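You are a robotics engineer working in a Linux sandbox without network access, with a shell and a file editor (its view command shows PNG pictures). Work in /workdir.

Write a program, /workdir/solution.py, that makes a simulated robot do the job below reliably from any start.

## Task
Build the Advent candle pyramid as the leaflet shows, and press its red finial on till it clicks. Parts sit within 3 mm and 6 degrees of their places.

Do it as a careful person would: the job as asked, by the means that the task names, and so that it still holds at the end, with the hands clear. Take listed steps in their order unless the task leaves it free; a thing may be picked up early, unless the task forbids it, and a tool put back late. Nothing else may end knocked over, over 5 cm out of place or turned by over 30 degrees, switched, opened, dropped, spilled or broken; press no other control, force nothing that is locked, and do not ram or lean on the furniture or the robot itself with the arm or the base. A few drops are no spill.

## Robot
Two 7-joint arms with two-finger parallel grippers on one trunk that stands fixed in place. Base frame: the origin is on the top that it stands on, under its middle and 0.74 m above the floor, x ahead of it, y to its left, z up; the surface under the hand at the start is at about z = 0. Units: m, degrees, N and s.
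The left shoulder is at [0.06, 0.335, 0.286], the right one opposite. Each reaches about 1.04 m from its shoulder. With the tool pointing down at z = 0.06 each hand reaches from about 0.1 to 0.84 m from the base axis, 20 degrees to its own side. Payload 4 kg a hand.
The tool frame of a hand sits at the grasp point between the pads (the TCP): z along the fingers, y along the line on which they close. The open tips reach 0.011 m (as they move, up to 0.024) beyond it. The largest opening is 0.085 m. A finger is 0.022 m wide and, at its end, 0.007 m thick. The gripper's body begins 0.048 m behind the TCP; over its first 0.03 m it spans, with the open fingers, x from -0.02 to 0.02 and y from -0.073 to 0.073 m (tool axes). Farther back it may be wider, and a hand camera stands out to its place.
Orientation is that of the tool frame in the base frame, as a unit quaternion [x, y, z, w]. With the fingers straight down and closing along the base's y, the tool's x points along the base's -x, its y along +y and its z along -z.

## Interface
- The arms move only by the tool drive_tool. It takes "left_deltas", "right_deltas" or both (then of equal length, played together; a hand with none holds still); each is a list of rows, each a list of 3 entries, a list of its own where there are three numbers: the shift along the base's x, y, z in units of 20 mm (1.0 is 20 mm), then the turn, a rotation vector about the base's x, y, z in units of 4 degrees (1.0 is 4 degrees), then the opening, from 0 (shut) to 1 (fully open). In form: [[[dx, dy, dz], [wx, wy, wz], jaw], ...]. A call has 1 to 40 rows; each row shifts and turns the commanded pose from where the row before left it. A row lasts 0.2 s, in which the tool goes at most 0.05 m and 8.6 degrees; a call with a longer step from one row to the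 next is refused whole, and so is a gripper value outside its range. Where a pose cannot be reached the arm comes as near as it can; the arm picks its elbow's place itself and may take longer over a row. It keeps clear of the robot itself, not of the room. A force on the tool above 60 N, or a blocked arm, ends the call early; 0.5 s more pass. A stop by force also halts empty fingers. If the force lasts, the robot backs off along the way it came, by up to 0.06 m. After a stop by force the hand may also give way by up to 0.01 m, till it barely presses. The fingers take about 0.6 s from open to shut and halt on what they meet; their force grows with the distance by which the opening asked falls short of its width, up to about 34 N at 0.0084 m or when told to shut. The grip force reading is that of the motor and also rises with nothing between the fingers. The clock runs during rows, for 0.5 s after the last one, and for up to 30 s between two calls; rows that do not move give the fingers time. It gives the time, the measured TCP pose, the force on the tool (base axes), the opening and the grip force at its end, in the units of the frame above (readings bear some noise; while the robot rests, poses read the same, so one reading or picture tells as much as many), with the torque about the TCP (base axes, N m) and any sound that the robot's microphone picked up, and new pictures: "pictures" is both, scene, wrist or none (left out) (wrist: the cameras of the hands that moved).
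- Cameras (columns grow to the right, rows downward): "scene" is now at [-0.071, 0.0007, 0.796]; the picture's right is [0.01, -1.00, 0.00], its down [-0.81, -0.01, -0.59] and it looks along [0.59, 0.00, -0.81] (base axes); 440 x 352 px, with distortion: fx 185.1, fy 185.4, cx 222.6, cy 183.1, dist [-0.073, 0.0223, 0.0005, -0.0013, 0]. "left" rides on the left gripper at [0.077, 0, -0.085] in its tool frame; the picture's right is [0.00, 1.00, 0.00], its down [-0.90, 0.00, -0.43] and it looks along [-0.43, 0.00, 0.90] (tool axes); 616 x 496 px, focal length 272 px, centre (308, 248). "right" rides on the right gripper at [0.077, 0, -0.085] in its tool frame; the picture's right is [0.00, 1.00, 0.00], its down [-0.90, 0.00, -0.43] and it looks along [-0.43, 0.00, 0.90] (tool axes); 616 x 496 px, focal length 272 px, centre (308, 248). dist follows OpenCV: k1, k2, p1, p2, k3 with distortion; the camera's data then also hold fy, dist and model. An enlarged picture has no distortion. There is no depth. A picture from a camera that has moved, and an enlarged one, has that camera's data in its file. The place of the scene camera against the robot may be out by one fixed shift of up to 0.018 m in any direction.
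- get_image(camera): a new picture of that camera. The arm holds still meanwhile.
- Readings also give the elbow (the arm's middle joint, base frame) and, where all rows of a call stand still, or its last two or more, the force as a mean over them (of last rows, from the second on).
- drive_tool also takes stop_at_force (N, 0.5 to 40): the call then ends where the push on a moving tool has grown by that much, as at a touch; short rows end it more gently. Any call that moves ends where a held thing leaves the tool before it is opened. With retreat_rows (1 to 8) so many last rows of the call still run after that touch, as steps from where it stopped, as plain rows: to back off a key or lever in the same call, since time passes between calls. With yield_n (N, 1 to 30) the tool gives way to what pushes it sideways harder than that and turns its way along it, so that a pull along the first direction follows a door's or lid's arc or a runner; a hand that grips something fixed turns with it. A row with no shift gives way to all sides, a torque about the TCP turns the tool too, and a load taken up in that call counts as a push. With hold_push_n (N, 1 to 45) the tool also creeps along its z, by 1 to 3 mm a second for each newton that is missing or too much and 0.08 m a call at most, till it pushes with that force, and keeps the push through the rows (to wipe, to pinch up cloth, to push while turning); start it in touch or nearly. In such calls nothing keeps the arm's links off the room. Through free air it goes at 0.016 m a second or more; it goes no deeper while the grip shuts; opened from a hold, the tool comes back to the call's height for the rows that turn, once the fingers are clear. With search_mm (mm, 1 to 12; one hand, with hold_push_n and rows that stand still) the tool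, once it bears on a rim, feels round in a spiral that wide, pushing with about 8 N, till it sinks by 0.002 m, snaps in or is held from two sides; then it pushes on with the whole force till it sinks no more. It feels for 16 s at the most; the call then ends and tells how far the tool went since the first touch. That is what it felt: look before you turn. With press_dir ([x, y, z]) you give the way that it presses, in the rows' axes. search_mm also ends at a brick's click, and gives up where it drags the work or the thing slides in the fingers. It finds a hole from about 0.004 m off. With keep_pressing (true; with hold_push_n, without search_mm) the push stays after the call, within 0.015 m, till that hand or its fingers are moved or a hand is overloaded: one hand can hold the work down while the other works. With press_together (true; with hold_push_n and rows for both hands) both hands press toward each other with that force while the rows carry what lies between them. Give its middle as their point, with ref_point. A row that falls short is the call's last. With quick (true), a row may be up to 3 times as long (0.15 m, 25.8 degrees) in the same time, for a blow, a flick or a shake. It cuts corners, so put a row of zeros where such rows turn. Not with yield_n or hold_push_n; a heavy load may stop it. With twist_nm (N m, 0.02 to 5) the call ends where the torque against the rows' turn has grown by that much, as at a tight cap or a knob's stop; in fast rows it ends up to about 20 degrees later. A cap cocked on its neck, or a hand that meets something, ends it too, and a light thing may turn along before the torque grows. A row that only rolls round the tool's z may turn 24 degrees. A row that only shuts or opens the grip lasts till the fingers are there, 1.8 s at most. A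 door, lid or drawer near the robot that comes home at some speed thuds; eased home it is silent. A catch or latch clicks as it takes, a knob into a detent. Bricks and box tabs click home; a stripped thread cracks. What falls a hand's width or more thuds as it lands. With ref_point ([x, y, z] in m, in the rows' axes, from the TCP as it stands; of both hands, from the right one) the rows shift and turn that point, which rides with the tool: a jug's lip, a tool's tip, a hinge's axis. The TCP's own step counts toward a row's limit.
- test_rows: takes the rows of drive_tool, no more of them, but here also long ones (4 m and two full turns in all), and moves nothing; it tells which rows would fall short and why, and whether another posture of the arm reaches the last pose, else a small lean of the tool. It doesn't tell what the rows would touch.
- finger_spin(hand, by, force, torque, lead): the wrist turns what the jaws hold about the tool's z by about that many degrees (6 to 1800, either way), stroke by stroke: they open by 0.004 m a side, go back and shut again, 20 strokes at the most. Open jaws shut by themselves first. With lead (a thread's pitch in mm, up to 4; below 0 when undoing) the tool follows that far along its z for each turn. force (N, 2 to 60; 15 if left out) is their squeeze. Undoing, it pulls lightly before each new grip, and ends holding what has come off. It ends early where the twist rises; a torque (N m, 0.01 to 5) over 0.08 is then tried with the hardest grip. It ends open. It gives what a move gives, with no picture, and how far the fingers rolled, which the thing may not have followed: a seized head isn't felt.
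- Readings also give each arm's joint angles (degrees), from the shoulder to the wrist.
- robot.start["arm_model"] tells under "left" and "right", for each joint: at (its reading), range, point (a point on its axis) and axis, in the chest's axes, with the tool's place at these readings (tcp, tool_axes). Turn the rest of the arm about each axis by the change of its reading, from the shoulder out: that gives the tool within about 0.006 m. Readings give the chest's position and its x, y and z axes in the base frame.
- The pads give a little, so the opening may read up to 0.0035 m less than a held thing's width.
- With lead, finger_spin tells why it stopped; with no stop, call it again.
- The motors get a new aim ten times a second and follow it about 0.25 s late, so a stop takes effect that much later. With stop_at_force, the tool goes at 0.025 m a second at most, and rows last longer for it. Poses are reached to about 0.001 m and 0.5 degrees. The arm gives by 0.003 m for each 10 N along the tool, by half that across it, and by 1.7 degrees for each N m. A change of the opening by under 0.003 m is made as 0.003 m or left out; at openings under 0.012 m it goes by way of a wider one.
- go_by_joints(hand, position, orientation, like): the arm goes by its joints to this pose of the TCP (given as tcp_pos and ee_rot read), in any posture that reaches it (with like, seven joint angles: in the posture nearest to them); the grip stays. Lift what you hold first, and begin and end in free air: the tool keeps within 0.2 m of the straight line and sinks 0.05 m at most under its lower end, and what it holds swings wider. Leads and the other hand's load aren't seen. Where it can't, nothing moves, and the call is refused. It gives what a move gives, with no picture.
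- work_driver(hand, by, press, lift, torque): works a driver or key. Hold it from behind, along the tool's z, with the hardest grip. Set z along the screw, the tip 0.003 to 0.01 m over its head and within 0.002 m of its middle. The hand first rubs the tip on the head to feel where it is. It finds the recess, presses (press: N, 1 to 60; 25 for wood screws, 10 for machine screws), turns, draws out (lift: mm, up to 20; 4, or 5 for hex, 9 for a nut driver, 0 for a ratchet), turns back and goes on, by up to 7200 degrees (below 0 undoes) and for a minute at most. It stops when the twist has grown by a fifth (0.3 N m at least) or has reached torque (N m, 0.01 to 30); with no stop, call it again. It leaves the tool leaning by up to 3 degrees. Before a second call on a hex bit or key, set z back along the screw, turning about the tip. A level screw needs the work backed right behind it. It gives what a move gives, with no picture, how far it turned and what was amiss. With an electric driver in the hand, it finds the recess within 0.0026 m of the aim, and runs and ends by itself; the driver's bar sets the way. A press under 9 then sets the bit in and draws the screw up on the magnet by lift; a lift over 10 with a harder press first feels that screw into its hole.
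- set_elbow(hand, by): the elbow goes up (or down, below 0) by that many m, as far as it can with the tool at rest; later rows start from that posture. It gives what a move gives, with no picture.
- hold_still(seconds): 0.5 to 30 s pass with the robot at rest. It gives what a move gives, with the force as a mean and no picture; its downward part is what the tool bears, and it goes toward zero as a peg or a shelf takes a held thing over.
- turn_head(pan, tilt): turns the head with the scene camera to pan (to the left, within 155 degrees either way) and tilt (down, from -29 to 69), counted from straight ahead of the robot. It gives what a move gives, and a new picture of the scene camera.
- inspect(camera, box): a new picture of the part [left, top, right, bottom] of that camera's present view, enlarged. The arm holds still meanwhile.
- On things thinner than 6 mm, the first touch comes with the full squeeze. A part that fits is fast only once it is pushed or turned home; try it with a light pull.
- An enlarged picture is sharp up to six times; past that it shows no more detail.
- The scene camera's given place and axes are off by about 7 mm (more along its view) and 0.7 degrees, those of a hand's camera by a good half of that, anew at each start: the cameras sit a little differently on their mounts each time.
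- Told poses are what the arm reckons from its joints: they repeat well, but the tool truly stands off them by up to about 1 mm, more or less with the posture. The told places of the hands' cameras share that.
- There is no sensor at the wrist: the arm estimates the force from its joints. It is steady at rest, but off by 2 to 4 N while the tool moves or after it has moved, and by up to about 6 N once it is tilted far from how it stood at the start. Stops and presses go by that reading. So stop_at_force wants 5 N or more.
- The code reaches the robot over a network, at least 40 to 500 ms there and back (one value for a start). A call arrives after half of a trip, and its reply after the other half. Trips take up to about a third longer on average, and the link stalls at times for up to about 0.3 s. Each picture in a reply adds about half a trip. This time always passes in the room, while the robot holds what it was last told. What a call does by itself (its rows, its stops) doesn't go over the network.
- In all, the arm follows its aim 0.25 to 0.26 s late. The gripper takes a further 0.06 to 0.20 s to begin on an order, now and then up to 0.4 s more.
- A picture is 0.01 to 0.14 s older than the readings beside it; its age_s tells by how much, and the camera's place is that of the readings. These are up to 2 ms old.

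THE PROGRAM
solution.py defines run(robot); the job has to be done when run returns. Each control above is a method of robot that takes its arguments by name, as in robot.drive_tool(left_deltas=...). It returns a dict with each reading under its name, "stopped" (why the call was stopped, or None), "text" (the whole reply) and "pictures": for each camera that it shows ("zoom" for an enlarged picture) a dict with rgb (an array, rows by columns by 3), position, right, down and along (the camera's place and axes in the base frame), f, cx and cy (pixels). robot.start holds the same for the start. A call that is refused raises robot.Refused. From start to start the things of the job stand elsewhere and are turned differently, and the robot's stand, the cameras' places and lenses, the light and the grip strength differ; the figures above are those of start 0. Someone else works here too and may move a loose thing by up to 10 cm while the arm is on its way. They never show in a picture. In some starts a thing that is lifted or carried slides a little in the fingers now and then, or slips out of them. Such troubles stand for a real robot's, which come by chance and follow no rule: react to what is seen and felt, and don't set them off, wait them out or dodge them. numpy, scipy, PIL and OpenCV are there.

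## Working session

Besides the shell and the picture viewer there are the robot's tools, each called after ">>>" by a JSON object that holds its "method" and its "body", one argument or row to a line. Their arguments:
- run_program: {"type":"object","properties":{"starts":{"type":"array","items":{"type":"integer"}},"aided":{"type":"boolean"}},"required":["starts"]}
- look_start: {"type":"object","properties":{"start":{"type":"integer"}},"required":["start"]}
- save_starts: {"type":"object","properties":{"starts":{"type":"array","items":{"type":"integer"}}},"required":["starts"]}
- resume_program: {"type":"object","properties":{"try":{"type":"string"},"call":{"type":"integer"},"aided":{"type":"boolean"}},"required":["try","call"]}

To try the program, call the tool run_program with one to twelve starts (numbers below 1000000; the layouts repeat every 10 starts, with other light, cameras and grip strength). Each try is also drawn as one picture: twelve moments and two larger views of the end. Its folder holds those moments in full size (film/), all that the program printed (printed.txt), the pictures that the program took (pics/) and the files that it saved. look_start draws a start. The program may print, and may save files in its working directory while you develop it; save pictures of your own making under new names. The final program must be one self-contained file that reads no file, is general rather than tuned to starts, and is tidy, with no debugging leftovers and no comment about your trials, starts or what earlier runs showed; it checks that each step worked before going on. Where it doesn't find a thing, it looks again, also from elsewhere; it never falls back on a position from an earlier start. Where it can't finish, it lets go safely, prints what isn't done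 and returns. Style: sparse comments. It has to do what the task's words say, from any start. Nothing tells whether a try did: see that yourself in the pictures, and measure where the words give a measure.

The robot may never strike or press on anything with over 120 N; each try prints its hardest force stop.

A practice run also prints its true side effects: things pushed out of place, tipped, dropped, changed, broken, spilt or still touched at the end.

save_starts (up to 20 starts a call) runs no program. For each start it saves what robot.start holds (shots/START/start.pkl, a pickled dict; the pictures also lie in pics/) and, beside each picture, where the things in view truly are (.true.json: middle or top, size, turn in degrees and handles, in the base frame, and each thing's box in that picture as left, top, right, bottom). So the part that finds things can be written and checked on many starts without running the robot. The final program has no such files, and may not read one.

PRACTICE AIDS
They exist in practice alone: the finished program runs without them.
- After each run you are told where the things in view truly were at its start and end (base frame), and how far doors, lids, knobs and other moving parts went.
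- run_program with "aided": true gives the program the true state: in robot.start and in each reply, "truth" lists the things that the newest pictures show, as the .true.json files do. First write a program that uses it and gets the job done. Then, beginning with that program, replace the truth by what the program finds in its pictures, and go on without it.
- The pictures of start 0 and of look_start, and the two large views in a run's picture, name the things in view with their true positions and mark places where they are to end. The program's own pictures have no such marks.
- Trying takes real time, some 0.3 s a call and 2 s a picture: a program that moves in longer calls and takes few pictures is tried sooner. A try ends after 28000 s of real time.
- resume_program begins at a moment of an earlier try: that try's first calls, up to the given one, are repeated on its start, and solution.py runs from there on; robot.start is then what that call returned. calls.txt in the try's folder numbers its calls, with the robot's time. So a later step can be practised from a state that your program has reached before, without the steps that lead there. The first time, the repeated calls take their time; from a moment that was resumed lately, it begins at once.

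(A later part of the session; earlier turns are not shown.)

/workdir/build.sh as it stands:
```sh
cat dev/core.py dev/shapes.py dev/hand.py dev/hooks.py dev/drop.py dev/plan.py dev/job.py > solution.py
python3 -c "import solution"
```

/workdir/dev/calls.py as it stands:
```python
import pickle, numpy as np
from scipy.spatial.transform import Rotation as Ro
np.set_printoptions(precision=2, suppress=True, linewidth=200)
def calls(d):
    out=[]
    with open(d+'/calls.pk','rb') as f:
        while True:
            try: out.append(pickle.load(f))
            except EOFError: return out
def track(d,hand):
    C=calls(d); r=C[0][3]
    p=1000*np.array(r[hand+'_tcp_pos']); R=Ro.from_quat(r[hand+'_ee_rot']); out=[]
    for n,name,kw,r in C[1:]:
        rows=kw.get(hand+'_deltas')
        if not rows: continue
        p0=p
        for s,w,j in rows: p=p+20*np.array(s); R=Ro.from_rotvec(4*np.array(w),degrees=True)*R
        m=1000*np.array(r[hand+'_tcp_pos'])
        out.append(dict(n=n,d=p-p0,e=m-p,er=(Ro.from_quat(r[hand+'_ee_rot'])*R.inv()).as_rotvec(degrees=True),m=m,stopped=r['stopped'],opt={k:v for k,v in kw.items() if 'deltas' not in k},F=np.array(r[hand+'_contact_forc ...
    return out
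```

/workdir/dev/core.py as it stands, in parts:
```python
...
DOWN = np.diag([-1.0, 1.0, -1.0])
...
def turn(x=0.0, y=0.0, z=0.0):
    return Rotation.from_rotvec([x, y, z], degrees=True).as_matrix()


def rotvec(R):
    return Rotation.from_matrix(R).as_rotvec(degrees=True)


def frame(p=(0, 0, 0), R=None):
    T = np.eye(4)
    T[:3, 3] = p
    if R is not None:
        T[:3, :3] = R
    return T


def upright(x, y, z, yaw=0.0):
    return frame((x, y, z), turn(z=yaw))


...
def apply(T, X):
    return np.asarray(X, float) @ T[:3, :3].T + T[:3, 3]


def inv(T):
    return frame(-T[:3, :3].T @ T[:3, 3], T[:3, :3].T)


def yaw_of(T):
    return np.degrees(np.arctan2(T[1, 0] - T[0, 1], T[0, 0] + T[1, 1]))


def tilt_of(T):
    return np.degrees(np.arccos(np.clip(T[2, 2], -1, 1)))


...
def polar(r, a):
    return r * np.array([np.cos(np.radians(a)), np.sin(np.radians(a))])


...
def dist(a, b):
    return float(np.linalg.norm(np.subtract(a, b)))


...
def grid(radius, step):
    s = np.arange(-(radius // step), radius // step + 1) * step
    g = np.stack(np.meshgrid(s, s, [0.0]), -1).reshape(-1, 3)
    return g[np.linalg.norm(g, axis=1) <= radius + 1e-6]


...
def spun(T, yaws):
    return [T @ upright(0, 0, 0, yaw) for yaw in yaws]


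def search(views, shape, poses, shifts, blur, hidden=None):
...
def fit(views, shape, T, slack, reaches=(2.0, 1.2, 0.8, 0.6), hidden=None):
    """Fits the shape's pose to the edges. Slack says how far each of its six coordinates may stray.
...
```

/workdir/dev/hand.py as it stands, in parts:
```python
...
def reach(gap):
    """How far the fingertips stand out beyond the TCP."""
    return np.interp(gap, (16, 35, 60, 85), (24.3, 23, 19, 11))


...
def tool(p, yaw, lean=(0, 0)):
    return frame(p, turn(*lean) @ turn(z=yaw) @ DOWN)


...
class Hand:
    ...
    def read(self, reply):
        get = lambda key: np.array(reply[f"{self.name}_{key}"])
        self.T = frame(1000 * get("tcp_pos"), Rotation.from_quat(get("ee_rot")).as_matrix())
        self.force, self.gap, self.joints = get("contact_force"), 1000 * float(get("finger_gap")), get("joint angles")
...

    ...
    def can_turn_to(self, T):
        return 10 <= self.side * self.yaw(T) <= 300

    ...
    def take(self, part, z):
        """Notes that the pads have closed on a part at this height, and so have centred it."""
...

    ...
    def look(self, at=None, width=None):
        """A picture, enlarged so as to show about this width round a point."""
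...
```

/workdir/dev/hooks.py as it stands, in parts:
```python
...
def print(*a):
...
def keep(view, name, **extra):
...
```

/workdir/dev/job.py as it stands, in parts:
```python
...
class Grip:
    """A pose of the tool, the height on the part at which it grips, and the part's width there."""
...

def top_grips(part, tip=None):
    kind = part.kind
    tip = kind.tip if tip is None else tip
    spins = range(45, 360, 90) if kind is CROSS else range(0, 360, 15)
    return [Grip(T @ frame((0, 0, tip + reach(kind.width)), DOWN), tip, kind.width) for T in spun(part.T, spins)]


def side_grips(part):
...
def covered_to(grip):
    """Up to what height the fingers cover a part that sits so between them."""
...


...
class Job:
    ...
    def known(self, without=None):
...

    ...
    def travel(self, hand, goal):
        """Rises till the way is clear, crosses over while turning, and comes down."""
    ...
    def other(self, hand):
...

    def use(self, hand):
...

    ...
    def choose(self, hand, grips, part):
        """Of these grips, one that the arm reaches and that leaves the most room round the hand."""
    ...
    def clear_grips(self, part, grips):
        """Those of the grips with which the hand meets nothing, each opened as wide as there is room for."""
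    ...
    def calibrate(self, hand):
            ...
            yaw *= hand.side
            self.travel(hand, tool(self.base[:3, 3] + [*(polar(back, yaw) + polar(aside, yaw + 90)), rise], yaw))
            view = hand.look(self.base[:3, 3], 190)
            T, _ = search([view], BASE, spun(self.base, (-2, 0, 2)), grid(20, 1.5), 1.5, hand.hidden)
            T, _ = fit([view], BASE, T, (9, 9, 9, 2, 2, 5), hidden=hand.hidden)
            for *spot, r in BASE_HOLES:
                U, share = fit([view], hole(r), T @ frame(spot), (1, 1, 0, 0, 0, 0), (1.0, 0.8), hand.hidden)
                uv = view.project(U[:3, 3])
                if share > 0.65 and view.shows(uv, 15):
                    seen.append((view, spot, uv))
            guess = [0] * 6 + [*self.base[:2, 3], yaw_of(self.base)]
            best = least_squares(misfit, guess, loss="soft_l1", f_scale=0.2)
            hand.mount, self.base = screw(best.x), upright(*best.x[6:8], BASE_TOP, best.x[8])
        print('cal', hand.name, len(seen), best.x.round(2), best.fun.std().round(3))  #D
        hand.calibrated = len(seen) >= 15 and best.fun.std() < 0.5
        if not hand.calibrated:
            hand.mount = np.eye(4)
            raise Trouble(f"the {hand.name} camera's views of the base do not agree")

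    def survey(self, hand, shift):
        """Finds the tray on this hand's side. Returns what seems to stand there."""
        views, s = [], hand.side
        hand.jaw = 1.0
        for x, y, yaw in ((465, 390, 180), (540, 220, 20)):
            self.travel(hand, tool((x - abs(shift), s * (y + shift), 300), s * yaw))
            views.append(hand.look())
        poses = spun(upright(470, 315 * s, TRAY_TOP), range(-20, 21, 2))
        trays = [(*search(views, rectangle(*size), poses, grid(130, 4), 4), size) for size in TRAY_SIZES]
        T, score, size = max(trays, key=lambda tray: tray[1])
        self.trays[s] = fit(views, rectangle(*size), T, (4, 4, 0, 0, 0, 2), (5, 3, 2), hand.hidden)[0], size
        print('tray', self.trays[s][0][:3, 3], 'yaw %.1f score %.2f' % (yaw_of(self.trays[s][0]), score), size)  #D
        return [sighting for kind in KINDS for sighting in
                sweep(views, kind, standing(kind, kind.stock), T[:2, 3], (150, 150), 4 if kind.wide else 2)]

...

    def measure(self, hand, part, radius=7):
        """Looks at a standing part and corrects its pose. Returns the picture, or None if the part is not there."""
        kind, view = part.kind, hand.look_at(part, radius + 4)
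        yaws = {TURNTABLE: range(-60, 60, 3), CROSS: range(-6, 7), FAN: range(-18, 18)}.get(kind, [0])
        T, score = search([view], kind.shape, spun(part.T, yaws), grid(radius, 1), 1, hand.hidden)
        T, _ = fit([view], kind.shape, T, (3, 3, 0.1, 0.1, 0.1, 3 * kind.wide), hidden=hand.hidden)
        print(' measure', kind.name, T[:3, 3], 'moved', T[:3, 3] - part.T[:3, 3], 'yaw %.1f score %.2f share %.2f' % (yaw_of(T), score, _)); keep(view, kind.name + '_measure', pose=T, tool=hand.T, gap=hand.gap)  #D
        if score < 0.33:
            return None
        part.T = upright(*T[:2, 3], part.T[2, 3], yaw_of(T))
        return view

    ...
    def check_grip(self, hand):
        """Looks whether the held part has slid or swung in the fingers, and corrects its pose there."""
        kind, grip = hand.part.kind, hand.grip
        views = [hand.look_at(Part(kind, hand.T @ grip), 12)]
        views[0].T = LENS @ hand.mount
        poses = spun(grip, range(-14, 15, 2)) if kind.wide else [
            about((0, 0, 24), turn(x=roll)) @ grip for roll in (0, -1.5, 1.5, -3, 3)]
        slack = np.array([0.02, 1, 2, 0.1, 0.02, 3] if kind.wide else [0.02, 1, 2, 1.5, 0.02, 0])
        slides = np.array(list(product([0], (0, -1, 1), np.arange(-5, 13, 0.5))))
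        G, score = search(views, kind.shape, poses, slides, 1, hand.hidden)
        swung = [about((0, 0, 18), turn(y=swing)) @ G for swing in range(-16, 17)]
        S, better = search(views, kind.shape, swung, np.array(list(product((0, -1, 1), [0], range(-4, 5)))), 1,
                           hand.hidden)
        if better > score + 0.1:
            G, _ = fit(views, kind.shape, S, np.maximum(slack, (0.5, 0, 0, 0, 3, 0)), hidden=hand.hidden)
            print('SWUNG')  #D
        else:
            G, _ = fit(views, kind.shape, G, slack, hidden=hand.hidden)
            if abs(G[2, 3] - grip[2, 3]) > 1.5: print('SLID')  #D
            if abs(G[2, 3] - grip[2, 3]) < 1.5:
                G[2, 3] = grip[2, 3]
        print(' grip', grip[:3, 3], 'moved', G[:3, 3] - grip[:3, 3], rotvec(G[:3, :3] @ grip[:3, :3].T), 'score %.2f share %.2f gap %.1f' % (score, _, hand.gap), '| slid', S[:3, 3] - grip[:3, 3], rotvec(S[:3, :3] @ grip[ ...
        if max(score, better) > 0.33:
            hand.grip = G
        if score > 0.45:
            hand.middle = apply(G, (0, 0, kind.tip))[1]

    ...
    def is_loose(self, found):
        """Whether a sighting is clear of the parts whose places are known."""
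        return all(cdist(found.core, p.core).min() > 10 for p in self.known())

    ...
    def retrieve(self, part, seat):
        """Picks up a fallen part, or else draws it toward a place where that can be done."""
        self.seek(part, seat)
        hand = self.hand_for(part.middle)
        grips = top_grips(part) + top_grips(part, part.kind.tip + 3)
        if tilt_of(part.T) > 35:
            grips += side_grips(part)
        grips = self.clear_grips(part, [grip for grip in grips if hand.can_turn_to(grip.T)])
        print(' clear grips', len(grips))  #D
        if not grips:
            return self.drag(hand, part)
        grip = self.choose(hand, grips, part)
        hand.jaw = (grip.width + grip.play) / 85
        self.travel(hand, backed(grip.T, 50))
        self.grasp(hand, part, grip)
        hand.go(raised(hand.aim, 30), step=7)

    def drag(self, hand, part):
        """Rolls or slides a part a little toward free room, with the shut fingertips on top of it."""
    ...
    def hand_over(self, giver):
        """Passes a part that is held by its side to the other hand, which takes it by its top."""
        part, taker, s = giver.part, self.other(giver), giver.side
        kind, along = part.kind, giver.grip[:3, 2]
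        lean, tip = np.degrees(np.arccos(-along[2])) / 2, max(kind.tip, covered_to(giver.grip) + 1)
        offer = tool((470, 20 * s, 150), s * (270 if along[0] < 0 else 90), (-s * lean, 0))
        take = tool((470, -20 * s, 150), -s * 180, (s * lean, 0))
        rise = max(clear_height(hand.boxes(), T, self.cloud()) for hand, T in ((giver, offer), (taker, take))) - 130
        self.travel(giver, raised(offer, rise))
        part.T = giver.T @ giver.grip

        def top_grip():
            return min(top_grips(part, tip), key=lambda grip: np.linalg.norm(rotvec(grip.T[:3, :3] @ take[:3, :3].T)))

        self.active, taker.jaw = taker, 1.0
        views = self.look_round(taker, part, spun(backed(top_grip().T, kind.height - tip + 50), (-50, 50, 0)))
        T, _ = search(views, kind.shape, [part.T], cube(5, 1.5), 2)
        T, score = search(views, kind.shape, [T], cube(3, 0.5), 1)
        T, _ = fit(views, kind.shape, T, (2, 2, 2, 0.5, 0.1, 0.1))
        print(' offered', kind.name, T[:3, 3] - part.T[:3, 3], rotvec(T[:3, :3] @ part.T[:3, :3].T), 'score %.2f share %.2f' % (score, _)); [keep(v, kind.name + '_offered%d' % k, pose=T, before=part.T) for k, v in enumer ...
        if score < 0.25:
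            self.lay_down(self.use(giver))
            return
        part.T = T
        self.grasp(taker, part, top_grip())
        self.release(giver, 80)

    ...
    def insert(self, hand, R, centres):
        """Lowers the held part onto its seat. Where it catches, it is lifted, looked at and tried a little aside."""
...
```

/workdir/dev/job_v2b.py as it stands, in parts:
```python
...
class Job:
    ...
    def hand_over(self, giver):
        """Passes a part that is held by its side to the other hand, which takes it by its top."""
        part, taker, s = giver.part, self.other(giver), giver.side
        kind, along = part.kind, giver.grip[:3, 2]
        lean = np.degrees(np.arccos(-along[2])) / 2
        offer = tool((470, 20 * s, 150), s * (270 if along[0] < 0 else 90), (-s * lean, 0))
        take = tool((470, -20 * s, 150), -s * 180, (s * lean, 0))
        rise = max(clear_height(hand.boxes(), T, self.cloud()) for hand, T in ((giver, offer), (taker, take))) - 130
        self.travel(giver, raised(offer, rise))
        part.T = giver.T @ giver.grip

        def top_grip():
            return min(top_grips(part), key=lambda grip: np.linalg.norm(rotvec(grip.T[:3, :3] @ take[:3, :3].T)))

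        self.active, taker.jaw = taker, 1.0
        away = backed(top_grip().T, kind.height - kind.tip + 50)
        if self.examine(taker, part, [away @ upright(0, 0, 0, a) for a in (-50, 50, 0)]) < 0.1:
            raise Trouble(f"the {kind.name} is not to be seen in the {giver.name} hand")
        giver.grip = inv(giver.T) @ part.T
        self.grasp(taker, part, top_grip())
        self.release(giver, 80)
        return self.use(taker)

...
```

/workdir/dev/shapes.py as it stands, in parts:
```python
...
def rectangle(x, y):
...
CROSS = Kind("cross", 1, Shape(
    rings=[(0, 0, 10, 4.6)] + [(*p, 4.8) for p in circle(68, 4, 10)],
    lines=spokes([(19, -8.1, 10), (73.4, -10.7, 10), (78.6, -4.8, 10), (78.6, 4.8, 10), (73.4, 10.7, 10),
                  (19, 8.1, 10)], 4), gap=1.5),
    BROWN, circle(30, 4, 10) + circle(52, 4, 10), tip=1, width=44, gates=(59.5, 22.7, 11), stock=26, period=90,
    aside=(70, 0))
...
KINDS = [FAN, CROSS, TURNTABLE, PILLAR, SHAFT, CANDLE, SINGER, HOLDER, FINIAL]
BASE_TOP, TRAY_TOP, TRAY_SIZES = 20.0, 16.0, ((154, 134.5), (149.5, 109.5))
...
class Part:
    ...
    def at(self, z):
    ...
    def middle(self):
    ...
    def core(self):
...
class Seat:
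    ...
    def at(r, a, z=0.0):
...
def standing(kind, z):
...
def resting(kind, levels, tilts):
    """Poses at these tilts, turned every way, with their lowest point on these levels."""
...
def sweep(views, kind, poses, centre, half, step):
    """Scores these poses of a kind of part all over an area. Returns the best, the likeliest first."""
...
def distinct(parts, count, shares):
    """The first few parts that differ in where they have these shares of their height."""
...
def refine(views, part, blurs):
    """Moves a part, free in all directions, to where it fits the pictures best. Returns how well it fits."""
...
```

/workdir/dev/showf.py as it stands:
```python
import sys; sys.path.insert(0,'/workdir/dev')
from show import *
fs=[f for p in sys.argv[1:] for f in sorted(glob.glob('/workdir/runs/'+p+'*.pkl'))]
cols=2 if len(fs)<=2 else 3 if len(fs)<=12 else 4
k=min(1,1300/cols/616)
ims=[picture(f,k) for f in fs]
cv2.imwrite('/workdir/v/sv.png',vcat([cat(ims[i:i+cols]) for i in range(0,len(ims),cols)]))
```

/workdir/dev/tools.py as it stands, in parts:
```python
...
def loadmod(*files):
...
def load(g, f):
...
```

```bash
cd /workdir && tail -22 runs/026_start0/log.txt | cut -c1-200; cat dev/j.py; tail -32 runs/026_start0/calls.txt | tr '\n' ';'
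```

```text
 examine singer [384.4  386.13  21.03] tilt 87.5 axis [0.97 0.23 0.04] low 9.6 [0.02 1.   0.03 1.   0.03 1.   0.03 1.   0.03 1.   0.03 1.  ]
 seek (540, -330) 21s 350,-382,14:0.20 360,-235,28:0.09 358,-234,37:0.09 357,-319,39:0.08 361,-340,44:0.08 349,-263,12:0.08 356,-372,34:0.08 592,-403,24:0.06
 examine singer [ 360.01 -381.23   34.78] tilt 171.3 axis [-0.08 -0.13 -0.99] low 10.3 [0.08 1.   0.1  1.   0.03 1.   0.03 1.   0.02 1.   0.02 1.  ]
 examine singer [ 357.2  -259.38   47.33] tilt 15.7 axis [ 0.02 -0.27  0.96] low 17.5 [0.02 1.   0.01 1.   0.03 1.   0.02 1.   0.02 1.   0.01 1.  ]
 examine singer [ 358.46 -243.63   61.07] tilt 4.6 axis [0.08 0.   1.  ] low 30.5 [0.01 1.   0.01 1.   0.03 1.   0.02 1.   0.01 1.   0.02 1.  ]
 seek (330, 0) 37s 241,-18,12:0.24 247,113,10:0.19 221,19,45:0.19 221,19,45:0.19 208,-143,65:0.17 245,-188,20:0.16 239,82,49:0.15 239,82,49:0.14
 examine singer [241.06 -11.9   14.46] tilt 149.2 axis [-0.43  0.28 -0.86] low -8.4 [0.06 1.   0.11 1.   0.06 1.   0.06 1.   0.09 1.   0.05 1.  ]
 examine singer [246.31 116.32  16.11] tilt 147.9 axis [-0.53  0.06 -0.85] low -6.9 [0.05 1.   0.1  1.   0.05 1.   0.05 1.   0.05 1.   0.04 1.  ]
 examine singer [237.3   14.3   30.51] tilt 8.4 axis [-0.06 -0.13  0.99] low 0.0 [0.08 1.   0.05 1.   0.08 1.   0.08 1.   0.11 1.   0.04 1.  ]
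 examine singer [ 207.48 -140.23   68.37] tilt 37.2 axis [0.6  0.04 0.8 ] low 42.9 [0.08 1.   0.03 1.   0.07 1.   0.04 1.   0.01 1.   0.02 1.  ]
 examine singer [ 243.12 -188.16   17.88] tilt 167.3 axis [-0.19 -0.11 -0.98] low -6.5 [0.07 1.   0.1  1.   0.05 1.   0.06 1.   0.08 1.   0.07 1.  ]
 seek (330, 330) 42s 468,266,23:0.17 468,266,24:0.17 426,408,17:0.12 455,384,14:0.09 427,413,35:0.08 437,384,25:0.08 299,326,28:0.07 301,322,34:0.07
 examine singer [467.11 272.71  16.88] tilt 13.3 axis [-0.19 -0.13  0.97] low -13.2 [0.06 1.   0.05 1.   0.04 1.   0.02 1.   0.04 1.   0.03 1.  ]
 examine singer [427.59 415.1   40.06] tilt 4.9 axis [-0.07 -0.05  1.  ] low 9.5 [0.03 1.   0.02 1.   0.03 1.   0.03 1.   0.03 1.   0.03 1.  ]
 examine singer [433.28 407.46  12.83] tilt 78.1 axis [-0.95  0.23  0.21] low -2.3 [0.02 1.   0.02 1.   0.03 1.   0.02 1.   0.02 1.   0.03 1.  ]
 examine singer [421.45 386.2   12.21] tilt 86.2 axis [ 0.7  -0.71  0.07] low 0.2 [0.02 1.   0.02 1.   0.02 1.   0.02 1.   0.04 1.   0.03 1.  ]
 seek (330, -330) 24s 238,-176,-2:0.11 246,-214,15:0.10 247,-182,23:0.09 253,-218,34:0.09 253,-197,38:0.08 223,-195,46:0.08 338,-391,4:0.07 206,-237,58:0.06
 examine singer [ 233.5  -198.67   34.05] tilt 77.2 axis [-0.97 -0.09  0.22] low 18.6 [0.03 1.   0.01 1.   0.08 1.   0.08 1.   0.03 1.   0.08 1.  ]
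 examine singer [ 239.24 -210.8    19.93] tilt 161.1 axis [-0.27 -0.18 -0.95] low -4.2 [0.04 1.   0.07 1.   0.06 1.   0.07 1.   0.04 1.   0.06 1.  ]
 examine singer [ 246.9  -207.57   37.26] tilt 157.9 axis [-0.16 -0.34 -0.93] low 13.1 [0.04 1.   0.11 1.   0.04 1.   0.03 1.   0.06 1.   0.04 1.  ]
 examine singer [ 236.04 -188.2    43.32] tilt 26.2 axis [-0.44 -0.06  0.9 ] low 15.4 [0.05 1.   0.04 1.   0.08 1.   0.06 1.   0.04 1.   0.06 1.  ]
Not done, as the fallen singer is nowhere to be seen. Still to be set: singer, singer, candle, candle, candle, candle, pillar, pillar, pillar, pillar, shaft, cross, fan, finial
import sys; sys.path.insert(0,'/workdir/dev')
from calls import *
d,hand,a,b=sys.argv[1],sys.argv[2],int(sys.argv[3]),int(sys.argv[4])
np.set_printoptions(precision=0)
for n,name,kw,r in calls('runs/'+d):
    if a<=n<=b and (hand+'_deltas' in kw or kw.get('hand')==hand):
        if name=='test_rows': print(n,'test',r['text'][:200]); continue
        R=Ro.from_quat(r[hand+'_ee_rot']).as_matrix()
        j=[k for k in r if 'joint' in k and hand in k][0]
        print(n,name[:5],1000*np.array(r[hand+'_tcp_pos']),'z',R[:,2]*100,'x',R[:,0]*100,np.array(r[j]),'F',np.array(r[hand+'_contact_force']))
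422 1596.4 s drive_tool;423 1598.8 s drive_tool;424 1599.2 s get_image;425 1603.0 s drive_tool;426 1603.5 s get_image;427 1630.7 s drive_tool;428 1631.1 s inspect;429 1635.3 s drive_tool;430 1635.8 s inspect;431 1640.0 s drive_tool;432 1640.5 s inspect;433 1662.5 s drive_tool;434 1663.0 s inspect;435 1667.2 s drive_tool;436 1667.7 s inspect;437 1672.0 s drive_tool;438 1672.7 s inspect;439 1697.1 s drive_tool;440 1697.5 s inspect;441 1701.7 s drive_tool;442 1702.2 s inspect;443 1706.7 s drive_tool;444 1707.2 s inspect;445 1728.8 s drive_tool;446 1729.2 s inspect;447 1733.4 s drive_tool;448 1734.0 s inspect;449 1738.0 s drive_tool;450 1738.4 s inspect;451 1753.0 s drive_tool;452 1755.1 s drive_tool;453 1758.3 s drive_tool;
```

```bash
cd /workdir && python3 dev/j.py 026_start0 right 418 453 | cut -c1-150; python3 dev/showf.py 026_start0/424_singer_seek 026_start0/426_singer_seek $(cd runs; ls 026_start0/43[0-9]_singer_examine* 026_start0/44[0-9]_singer_examine* 026_start0/45[0-9]_singer_examine* | sed 's/.pkl//' | head -7)
```

```text
423 drive [ 330. -330.  280.] z [   0.   -0. -100.] x [72. 69. -0.] [ -71.   36. -110.  113.   34.   82.   -4.] F [ 0. -1.  1.]
425 drive [ 330. -330.  279.] z [  -0.   -0. -100.] x [ 70. -72.   0.] [ -91.   11. -100.  113.   12.   69.  -59.] F [ 1. -0.  1.]
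427 drive [ 340. -177.  107.] z [  -0.   -0. -100.] x [ 16. -99.  -0.] [-108.  -34. -114.  125.  -44.   48.  -59.] F [ 0. -2.  2.]
429 drive [ 340. -177.  108.] z [  -0.   -0. -100.] x [94. 33. -0.] [-125.  -25. -140.  125.  -25.   38.   22.] F [ 0. -0.  1.]
431 drive [ 340. -176.  108.] z [   0.    0. -100.] x [-48.  87.   0.] [-133.  -22. -151.  126.  -19.   36.  114.] F [ 0. -1.  1.]
433 drive [ 340. -213.  170.] z [  -0.   -0. -100.] x [ 16. -99.  -0.] [-100.  -39.  -88.  122.  -43.   67.  -48.] F [-1. -0.  1.]
435 drive [ 340. -215.  168.] z [  -0.   -0. -100.] x [94. 33. -0.] [-110.  -21. -115.  122.  -24.   51.   28.] F [ 1. -1.  1.]
437 drive [ 340. -214.  168.] z [  -1.   -0. -100.] x [-49.  87.   0.] [-127.  -14. -138.  123.  -13.   48.  116.] F [-0. -2.  1.]
439 drive [ 340. -217.  169.] z [   0.   -0. -100.] x [ 16. -99.   0.] [-101.  -38.  -89.  122.  -43.   66.  -48.] F [-0. -1.  1.]
441 drive [ 340. -217.  168.] z [  -0.   -0. -100.] x [94. 33. -0.] [-111.  -20. -116.  122.  -24.   51.   28.] F [-0. -0.  0.]
443 drive [ 340. -217.  168.] z [   0.   -0. -100.] x [-49.  87.  -0.] [-128.  -14. -139.  123.  -12.   47.  116.] F [ 1. -1.  2.]
445 drive [ 340. -197.  168.] z [   0.   -0. -100.] x [ 16. -99.   0.] [-98. -40. -89. 121. -44.  67. -51.] F [-0. -2.  1.]
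447 drive [ 340. -197.  168.] z [   0.   -0. -100.] x [94. 33.  0.] [-108.  -22. -116.  122.  -25.   51.   26.] F [ 1. -2.  1.]
449 drive [ 340. -197.  168.] z [  -0.   -0. -100.] x [-49.  87.  -0.] [-127.  -15. -141.  122.  -12.   47.  112.] F [ 0. -1.  1.]
451 drive [ 340. -197.  168.] z [  -0.   -0. -100.] x [-49.  87.  -0.] [-127.  -15. -141.  122.  -12.   47.  112.] F [ 0. -1.  1.]
452 drive [ 340. -198.  229.] z [   0.   -0. -100.] x [-49.  87.  -0.] [-122.   -8. -138.  115.   -6.   59.  106.] F [-0. -2.  1.]
453 drive [ 450. -401.  300.] z [  -0.    0. -100.] x [51. 86.  0.] [-152.  -20. -122.   92.  -18.   78.   91.] F [-0. -1.  2.]
```

View /workdir/v/sv.png

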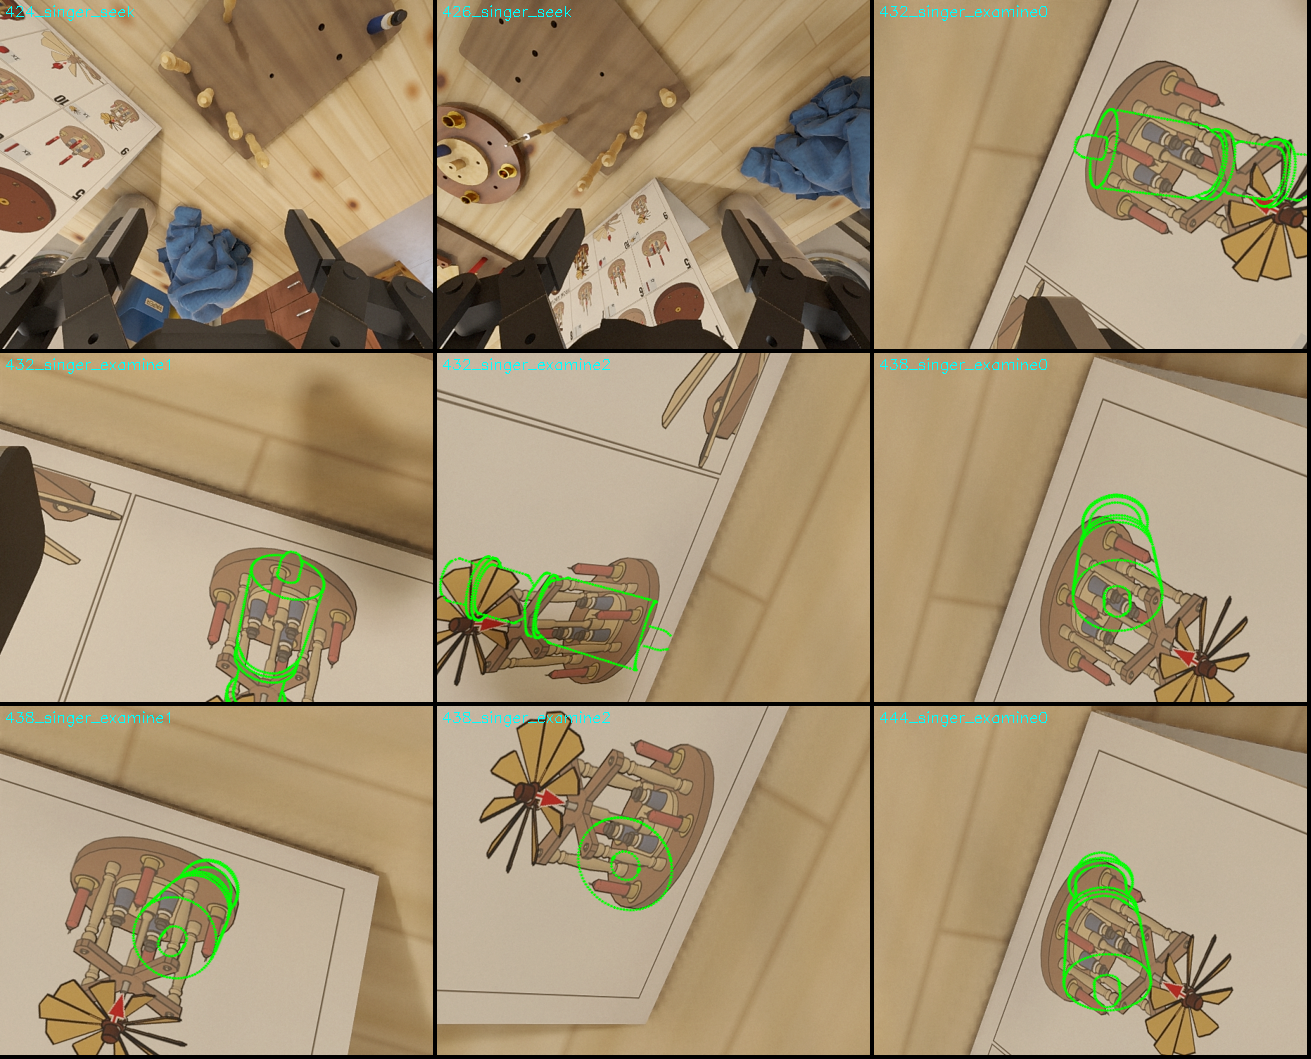

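```bash
cd /workdir && grep -h -E "^found" runs/026_*/log.txt | cut -c1-230 | head -12; python3 - <<'EOF'
import pickle,numpy as np
d=pickle.load(open('runs/026_start0/426_singer_seek.pkl','rb'))
for n,T in d['known']:
    if n in('pillar','shaft'): print(n,T[:3,3].round())
import sys; sys.path.insert(0,'dev')
from calls import *
np.set_printoptions(precision=0,suppress=True,linewidth=200)
for n,name,kw,r in calls('runs/026_start0'):
    if n in (427,429,433):
        rows=kw['right_deltas']; P=np.cumsum([np.array(x[0])*20 for x in rows],0); P=P-P[-1]+1000*np.array(r['right_tcp_pos']); print(n,P[::2].tolist().__len__(), ' '.join(str(p) for p in P[::2]))
EOF
```

```text
found 20 fan 0.77 can 0.75 can 0.74 can 0.72 hol 0.70 hol 0.69 hol 0.66 hol 0.66 cro 0.65 tur 0.64 sin 0.64 pil 0.61 fin 0.59 sin 0.58 pil 0.58 sin 0.54 pil 0.52 sha 0.43 can 0.43 pil 0.36
found 19 can 0.78 can 0.78 fan 0.77 can 0.76 hol 0.70 hol 0.70 hol 0.68 tur 0.66 cro 0.65 hol 0.65 fin 0.63 sin 0.62 sin 0.61 pil 0.60 pil 0.59 sin 0.57 pil 0.55 pil 0.53 sha 0.45
found 20 fan 0.78 can 0.76 can 0.75 can 0.72 hol 0.68 can 0.68 hol 0.66 hol 0.65 tur 0.63 cro 0.62 fin 0.60 hol 0.60 pil 0.59 pil 0.57 sin 0.50 pil 0.48 sha 0.46 pil 0.44 sin 0.40 sin 0.40
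found 20 fan 0.77 can 0.76 can 0.75 can 0.75 hol 0.69 hol 0.69 hol 0.69 hol 0.66 tur 0.66 cro 0.66 sin 0.62 fin 0.62 sin 0.62 sin 0.61 pil 0.60 pil 0.59 pil 0.57 pil 0.50 can 0.46 sha 0.45
found 20 fan 0.77 can 0.75 can 0.73 can 0.73 hol 0.70 hol 0.69 hol 0.68 hol 0.67 tur 0.66 sin 0.65 cro 0.64 fin 0.63 sin 0.63 sin 0.62 pil 0.61 pil 0.60 can 0.59 pil 0.56 pil 0.55 sha 0.47
found 20 fan 0.78 can 0.77 can 0.75 can 0.74 hol 0.73 hol 0.72 hol 0.70 hol 0.69 tur 0.66 sin 0.65 sin 0.64 cro 0.63 pil 0.62 pil 0.61 fin 0.61 sin 0.59 pil 0.58 pil 0.55 sha 0.47 can 0.45
found 20 fan 0.77 can 0.75 can 0.74 can 0.72 hol 0.69 hol 0.67 hol 0.67 hol 0.63 tur 0.62 cro 0.61 fin 0.61 sin 0.60 sin 0.59 sin 0.59 pil 0.57 pil 0.57 pil 0.57 pil 0.51 sha 0.47 can 0.43
pillar [ 360. -331.   16.]
pillar [ 358. -383.   16.]
pillar [ 362. -279.   16.]
shaft [ 452. -229.   16.]
pillar [ 474. -143.   16.]
427 4 [ 331. -308.  280.] [ 334. -264.  230.] [ 337. -220.  181.] [ 340. -177.  132.]
429 8 [ 340. -177.  107.] [ 340. -177.  107.] [ 340. -177.  107.] [ 340. -177.  107.] [ 340. -177.  107.] [ 340. -177.  107.] [ 340. -177.  108.] [ 340. -177.  108.]
433 15 [ 340. -175.  113.] [ 340. -178.  118.] [ 340. -181.  122.] [ 340. -183.  126.] [ 340. -186.  131.] [ 340. -189.  135.] [ 340. -191.  139.] [ 340. -194.  144.] [ 340. -197.  148.] [ 340. -199.  152.] [ 340. -202.  157.] [ 340. -205.  161.] [ 340. -208.  165.] [ 340. -210.  170.] [ 340. -213.  170.]
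```

```bash
cd /workdir && grep -A14 "lay down" runs/026_start8/log.txt | cut -c1-200; ls runs/026_start8/*holder_{seek,examine0}* | head -12 | tr '\n' ' '; cat dev/showf.py
```

```text
 lay down [345.   90.   38.1] lean 39
   [152 drive_tool] stopped in row 16 (right hand): the force on the tool changed by as much as was asked; the commanded pose now lies on the row's line, as far along as the tool got
 examine holder [317.39  66.35  46.17] tilt 118.6 axis [ 0.88 -0.06 -0.48] low 33.3 [0.   1.   0.   1.   0.02 1.   0.   1.   0.   1.   0.   1.  ]
 seek [380.    84.25] 62s 261,8,22:0.26 290,36,10:0.23 263,112,28:0.21 295,40,20:0.21 260,75,26:0.18 268,104,20:0.17 232,89,23:0.17 262,75,29:0.17
 examine holder [261.31 -10.01  14.57] tilt 171.6 axis [-0.04  0.14 -0.99] low 3.9 [0.07 1.   0.07 1.   0.07 1.   0.1  1.   0.08 1.   0.08 1.  ]
 examine holder [260.48   5.45  22.39] tilt 12.9 axis [-0.1  -0.2   0.97] low 2.0 [0.05 1.   0.04 1.   0.04 1.   0.03 1.   0.03 1.   0.07 1.  ]
 examine holder [268.15 112.51  31.38] tilt 164.8 axis [-0.26 -0.02 -0.97] low 19.8 [0.07 1.   0.11 1.   0.11 1.   0.08 1.   0.09 1.   0.09 1.  ]
 examine holder [285.16  23.2   -8.87] tilt 107.6 axis [ 0.95 -0.05 -0.3 ] low -21.1 [0.04 1.   0.02 1.   0.04 1.   0.04 1.   0.03 1.   0.04 1.  ]
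 examine holder [264.36  79.02  25.65] tilt 26.3 axis [ 0.44 -0.05  0.9 ] low 6.4 [0.09 1.   0.09 1.   0.1  1.   0.1  1.   0.1  1.   0.1  1.  ]
 examine holder [268.19  78.93  29.73] tilt 25.3 axis [0.43 0.01 0.9 ] low 10.1 [0.08 1.   0.08 1.   0.08 1.   0.08 1.   0.09 1.   0.09 1.  ]
 seek [380.    84.25] 221s 471,47,18:0.45 540,218,26:0.24 499,-32,9:0.21 497,-30,13:0.19 266,-12,27:0.19 263,74,48:0.18 522,213,54:0.15 259,107,64:0.15
 examine holder [534.09 204.55  25.27] tilt 159.1 axis [-0.14  0.33 -0.93] low 13.1 [0.05 1.   0.05 1.   0.07 1.   0.03 1.   0.05 1.   0.05 1.  ]
 examine holder [494.89 -28.81  14.84] tilt 10.3 axis [ 0.18 -0.03  0.98] low -5.6 [0.05 1.   0.03 1.   0.03 1.   0.05 1.   0.06 1.   0.06 1.  ]
 examine holder [261.59  -5.63  35.12] tilt 45.0 axis [ 0.12 -0.7   0.71] low 18.7 [0.06 1.   0.06 1.   0.09 1.   0.08 1.   0.09 1.   0.07 1.  ]
 examine holder [259.91  76.01  29.02] tilt 145.8 axis [-0.56  0.06 -0.83] low 15.8 [0.08 1.   0.1  1.   0.09 1.   0.1  1.   0.09 1.   0.09 1.  ]
runs/026_start8/127_holder_seek.pkl runs/026_start8/129_holder_seek.pkl runs/026_start8/135_holder_examine0.pkl runs/026_start8/141_holder_examine0.pkl runs/026_start8/161_holder_examine0.pkl runs/026_start8/163_holder_seek.pkl runs/026_start8/165_holder_seek.pkl runs/026_start8/171_holder_examine0.pkl runs/026_start8/177_holder_examine0.pkl runs/026_start8/183_holder_examine0.pkl runs/026_start8/189_holder_examine0.pkl runs/026_start8/195_holder_examine0.pkl import sys; sys.path.insert(0,'/workdir/dev')
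from show import *
fs=[f for p in sys.argv[1:] for f in sorted(glob.glob('/workdir/runs/'+p+'*.pkl'))]
cols=2 if len(fs)<=2 else 3 if len(fs)<=12 else 4
k=min(1,1300/cols/616)
ims=[picture(f,k) for f in fs]
cv2.imwrite('/workdir/v/sv.png',vcat([cat(ims[i:i+cols]) for i in range(0,len(ims),cols)]))
```

```bash
cd /workdir && python3 dev/showf.py 026_start8/141_holder_examine 026_start8/161_holder_examine0 026_start8/163_holder_seek 026_start8/165_holder_seek; grep -B12 "lay down" runs/026_start8/log.txt | cut -c1-220
```

```text
   [117 drive_tool] the held thing left the tool
Trouble: the holder slipped out of the fingers
base right [494.84 -28.12  20.  ] yaw -25.3 score 0.77
 measure holder [570.89  -1.35  19.95] moved [ 0.13 -0.52 -0.05] yaw 65.1 score 0.63 share 0.66
 measure holder [467.77  47.11  19.97] moved [ 0.2  -0.02 -0.03] yaw 50.1 score 0.63 share 0.70
holder call 125
 seek [ 536.34 -284.89] 72s 541,-309,16:0.25 547,-304,27:0.25 515,-125,6:0.17 448,-348,27:0.15 549,-107,5:0.15 543,-111,4:0.14 591,-419,39:0.12 494,-368,11:0.10
 examine holder [ 544.98 -306.43   33.45] tilt 12.8 axis [-0.19 -0.12  0.98] low 13.1 [0.1  1.   0.1  1.   0.11 1.   0.1  1.   0.1  1.   0.11 1.  ]
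 examine holder [ 546.69 -304.04   30.67] tilt 51.3 axis [0.31 0.72 0.63] low 14.7 [0.11 1.   0.11 1.   0.35 1.   0.11 1.   0.11 1.   0.12 1.  ]
 clear grips 12
 chose z 5 play 13 drawback 30 room 2.5
 closed yaw -113 lean 0 gap 27.6 [0.8 1.7 1.7] off [-0.28  0.24  0.82]
 lay down [345.   90.   38.1] lean 39
```

View /workdir/v/sv.png

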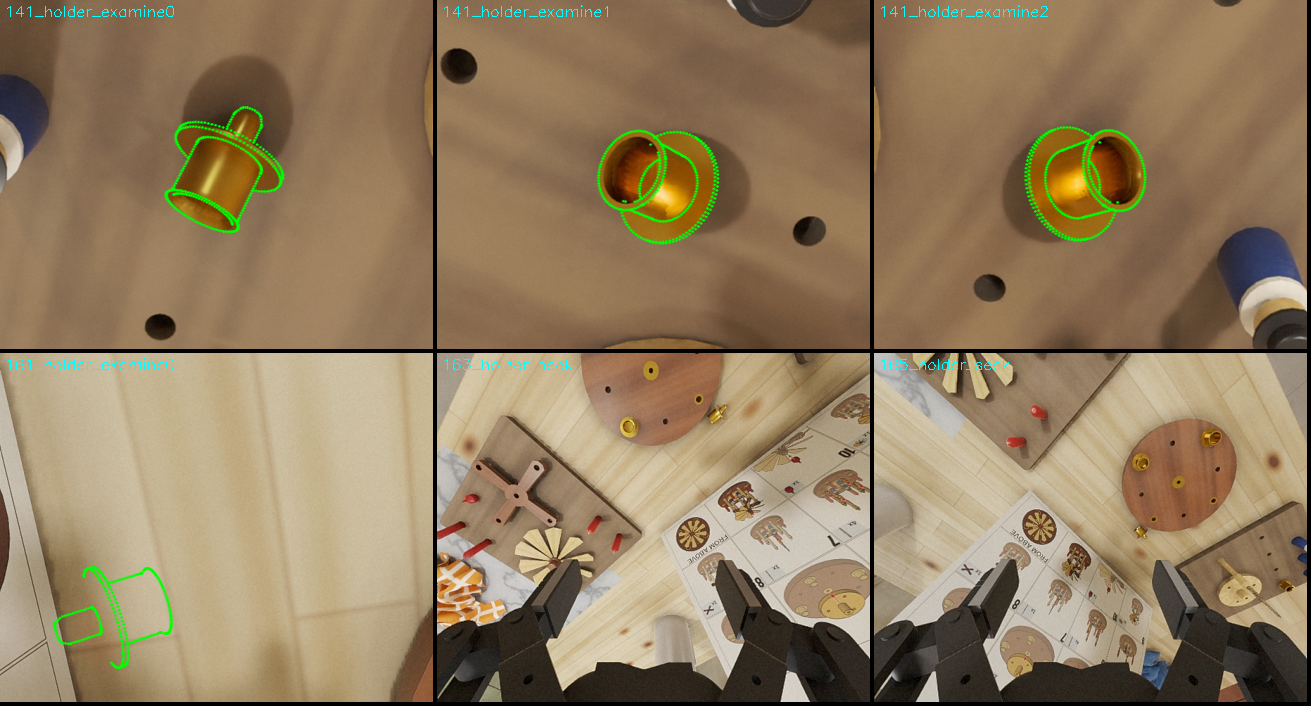

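```bash
cd /workdir && python3 - <<'EOF'
s=open('dev/job.py').read()
def rep(a,b):
    global s
    assert s.count(a)==1,(a,s.count(a))
    s=s.replace(a,b)
# slanted grips
rep('''def top_grips(part, tip=None):
    kind = part.kind
    tip = kind.tip if tip is None else tip
    spins = range(45, 360, 90) if kind is CROSS else range(0, 360, 15)
    return [Grip(T @ frame((0, 0, tip + reach(kind.width)), DOWN), tip, kind.width) for T in spun(part.T, spins)]
''','''def top_grips(part, short=0.0, slant=0.0):
    """Grips from the part's top. They may stop short of the usual depth, or slant between the pads."""
    kind = part.kind
    z = kind.tip + short + 11 * abs(np.sin(np.radians(slant)))
    hold = frame((0, 0, z), turn(y=slant)) @ frame((0, 0, reach(kind.width)), DOWN)
    spins = range(45, 360, 90) if kind is CROSS else range(0, 360, 15)
    return [Grip(T @ hold, z, kind.width, drawback=short + abs(slant) / 4) for T in spun(part.T, spins)]
''')
rep('''        grips = top_grips(part) + top_grips(part, part.kind.tip + 3)
        if tilt_of(part.T) > 35:
            grips += side_grips(part)
        grips = self.clear_grips(part, [grip for grip in grips if hand.can_turn_to(grip.T)])
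        print(' clear grips', len(grips))  #D
        if not grips:
            return self.drag(hand, part)
        grip = self.choose(hand, grips, part)
''','''        grips = top_grips(part) + top_grips(part, 3)
        if tilt_of(part.T) > 10:
            grips += [grip for slant in (-26, -14, 14, 26) for grip in top_grips(part, 0, slant)]
        if tilt_of(part.T) > 35:
            grips += side_grips(part)
        grips = self.clear_grips(part, [grip for grip in grips if hand.can_turn_to(grip.T)])
        print(' clear grips', len(grips))  #D
        try:
            grip = self.choose(hand, grips, part)
        except Trouble:
            return self.drag(hand, part)
''')
rep('''        lean, tip = np.degrees(np.arccos(-along[2])) / 2, max(kind.tip, covered_to(giver.grip) + 1)''',
    '''        lean, short = np.degrees(np.arccos(-along[2])) / 2, max(0, covered_to(giver.grip) + 1 - kind.tip)''')
rep('''            return min(top_grips(part, tip), key=lambda grip: np.linalg.norm(rotvec(grip.T[:3, :3] @ take[:3, :3].T)))''',
    '''            return min(top_grips(part, short), key=lambda g: np.linalg.norm(rotvec(g.T[:3, :3] @ take[:3, :3].T)))''')
rep("kind.height - tip + 50","kind.height - kind.tip + 50")
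# slides
rep("""            if abs(G[2, 3] - grip[2, 3]) > 1.5: print('SLID')  #D
            if abs(G[2, 3] - grip[2, 3]) < 1.5:""","""            if not -2.5 < G[2, 3] - grip[2, 3] < 1.5: print('SLID')  #D
            if -2.5 < G[2, 3] - grip[2, 3] < 1.5:""")
rep("share > 0.65 and view.shows","share > 0.55 and view.shows")
rep("len(seen) >= 15 and","len(seen) >= 12 and")
# suspects
rep('''        """Whether a sighting is clear of the parts whose places are known."""
        return all(''','''        """Whether a sighting is clear of the leaflet's pictures and of the parts whose places are known."""
        return found.middle[0] > 290 and all(''')
# survey
a=s.index('    def survey('); b=s.index('    def measure(')
s=s[:a]+'''    def survey(self, hand, aside):
        """Finds the tray on this hand's side. Returns what seems to stand on it."""
        s, hand.jaw = hand.side, 1.0
        self.travel(hand, tool((480, 315 * s, 370), 90 * s))
        views, poses = [hand.look()], spun(upright(470, 315 * s, TRAY_TOP), range(-30, 31, 2))
        trays = [(*search(views, rectangle(*size), poses, grid(150, 4), 4), size) for size in TRAY_SIZES]
        T, score, size = max(trays, key=lambda tray: tray[1])
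        for yaw in (90 * s, 270 * s):
            self.travel(hand, tool((*(T[:2, 3] + polar(25, yaw) + polar(aside, yaw + 90)), 300), yaw))
            views.append(hand.look())
        T, _ = fit(views, rectangle(*size), T, (4, 4, 0, 0, 0, 2), (5, 3, 2), hand.hidden)
        self.trays[s] = T, size
        print('tray', T[:3, 3], 'yaw %.1f score %.2f' % (yaw_of(T), score), size); [keep(v, 'tray_%s%d' % (hand.name, k), pose=T, size=size) for k, v in enumerate(views)]  #D
        return [(score, part) for kind in KINDS for score, part in
                sweep(views[1:], kind, standing(kind, kind.stock), T[:2, 3], (170, 170), 4 if kind.wide else 2)
                if np.all(np.abs(apply(inv(T), part.at(0))[:2]) < size)]

    def take_stock(self):
        """Finds the parts that wait on the trays."""
        kept = [p for p in self.parts if p.state != "stocked"]
        for aside in (20, -35, 60):
            sightings = [s for hand in (self.active, self.other(self.active))
                         for s in self.survey(self.use(hand), aside)]
            self.parts = list(kept)
            for score, part in sorted(sightings, key=lambda s: -s[0]):
                kind = part.kind
                free = all(dist(part.T[:2, 3], p.T[:2, 3]) > max(kind.radius, p.kind.radius) + 5 for p in self.parts)
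                if score > 0.38 and free and sum(p.kind is kind for p in self.parts) < kind.count:
                    self.parts.append(part)
            print('found', len(self.parts), ' '.join('%s %.2f' % (p.kind.name[:3], s) for s, p in sorted(sightings, key=lambda s: -s[0]) if p in self.parts), '| false', ' '.join(['%s %.2f' % (p.kind.name[:3], s) for s, p in sorted(sightings, key=lambda s: -s[0]) if all(dist(p.T[:2, 3], q.T[:2, 3]) > max(p.kind.radius, q.kind.radius) + 5 for q in self.parts)][:3]))  #D
            if len(self.parts) == len(self.seats):
                break

'''+s[b:]
open('dev/job.py','w').write(s)
EOF
cat > dev/plan.py <<'EOF'
SALT = 0
PLAN = lambda seed, rng: (set(), 0)
WHERE = lambda rng: rng.uniform(0, 1) ** 1.7
EOF
sh build.sh
cat > dev/t_seek.py <<'EOF'
import sys, glob, os, pickle, time; sys.path.insert(0,'/workdir/dev')
from tools import *
g=loadmod('dev/core.py','dev/shapes.py','dev/hand.py','dev/job.py'); globals().update(g)
K={k.name:k for k in KINDS}
def seek(files, centre, level=20):
    views=[load(g,'runs/'+f) for f in files]; kind=K[files[0].split('_')[2]]
    job=Job.__new__(Job); job.hands=[]; job.parts=[Part(K[n],T) for n,T in views[0].extra['known']]
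    levels={0,18,max(18,level)}
    poses=[T for z in levels for T in standing(kind,z)]+resting(kind,levels,kind.lies)
    t=time.time(); S=sweep(views,kind,poses,centre,(150,150),3); sc={id(p):s for s,p in S}
    D=distinct(filter(job.is_loose,(p for s,p in S if s>0.2)),16,[0.5])
    print(len(poses),'%.0fs'%(time.time()-t))
    for p in D: print('%.2f'%sc[id(p)],p.middle.round(),'%.0f'%tilt_of(p.T),'-> %.2f'%refine(views,p,[1.5]),p.middle.round(),'%.0f'%tilt_of(p.T))
if __name__=='__main__': seek(sys.argv[1:3],(float(sys.argv[3]),float(sys.argv[4])))
EOF
python3 dev/t_seek.py 026_start8/163_holder_seek 026_start8/165_holder_seek 380 84
```

```text
186 55s
0.60 [497. -33.   9.] 0 -> 0.14 [498. -30.  12.] 16
0.58 [494. -27.  27.] 0 -> 0.14 [498. -30.  11.] 18
0.46 [293.  36.  12.] 106 -> 0.24 [291.  36.  10.] 112
0.45 [302.  39.  32.] 106 -> 0.20 [297.  41.  23.] 112
0.41 [401. 222.   9.] 0 -> 0.12 [401. 221.   3.] 3
0.40 [320. 207.  12.] 106 -> 0.13 [320. 211.  11.] 108
0.39 [296. -84.  30.] 106 -> 0.15 [295. -91.  38.] 115
0.38 [326. 204.  30.] 106 -> 0.14 [325. 205.  27.] 110
0.38 [326. 219.  32.] 106 -> 0.16 [326. 216.  30.] 108
0.37 [296. -60.  32.] 106 -> 0.14 [301. -56.  46.] 113
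0.37 [296. -45.  30.] 106 -> 0.13 [300. -45.  42.] 115
0.36 [515. 171.  12.] 106 -> 0.08 [507. 167.  14.] 112
0.35 [386. -60.  16.] 48 -> 0.13 [388. -63.  10.] 53
0.34 [434. 171.  12.] 106 -> 0.08 [433. 165.  23.] 113
0.34 [530. 162.  32.] 106 -> 0.09 [532. 165.  22.] 112
0.33 [512. 165.  30.] 106 -> 0.09 [511. 165.  22.] 113
```

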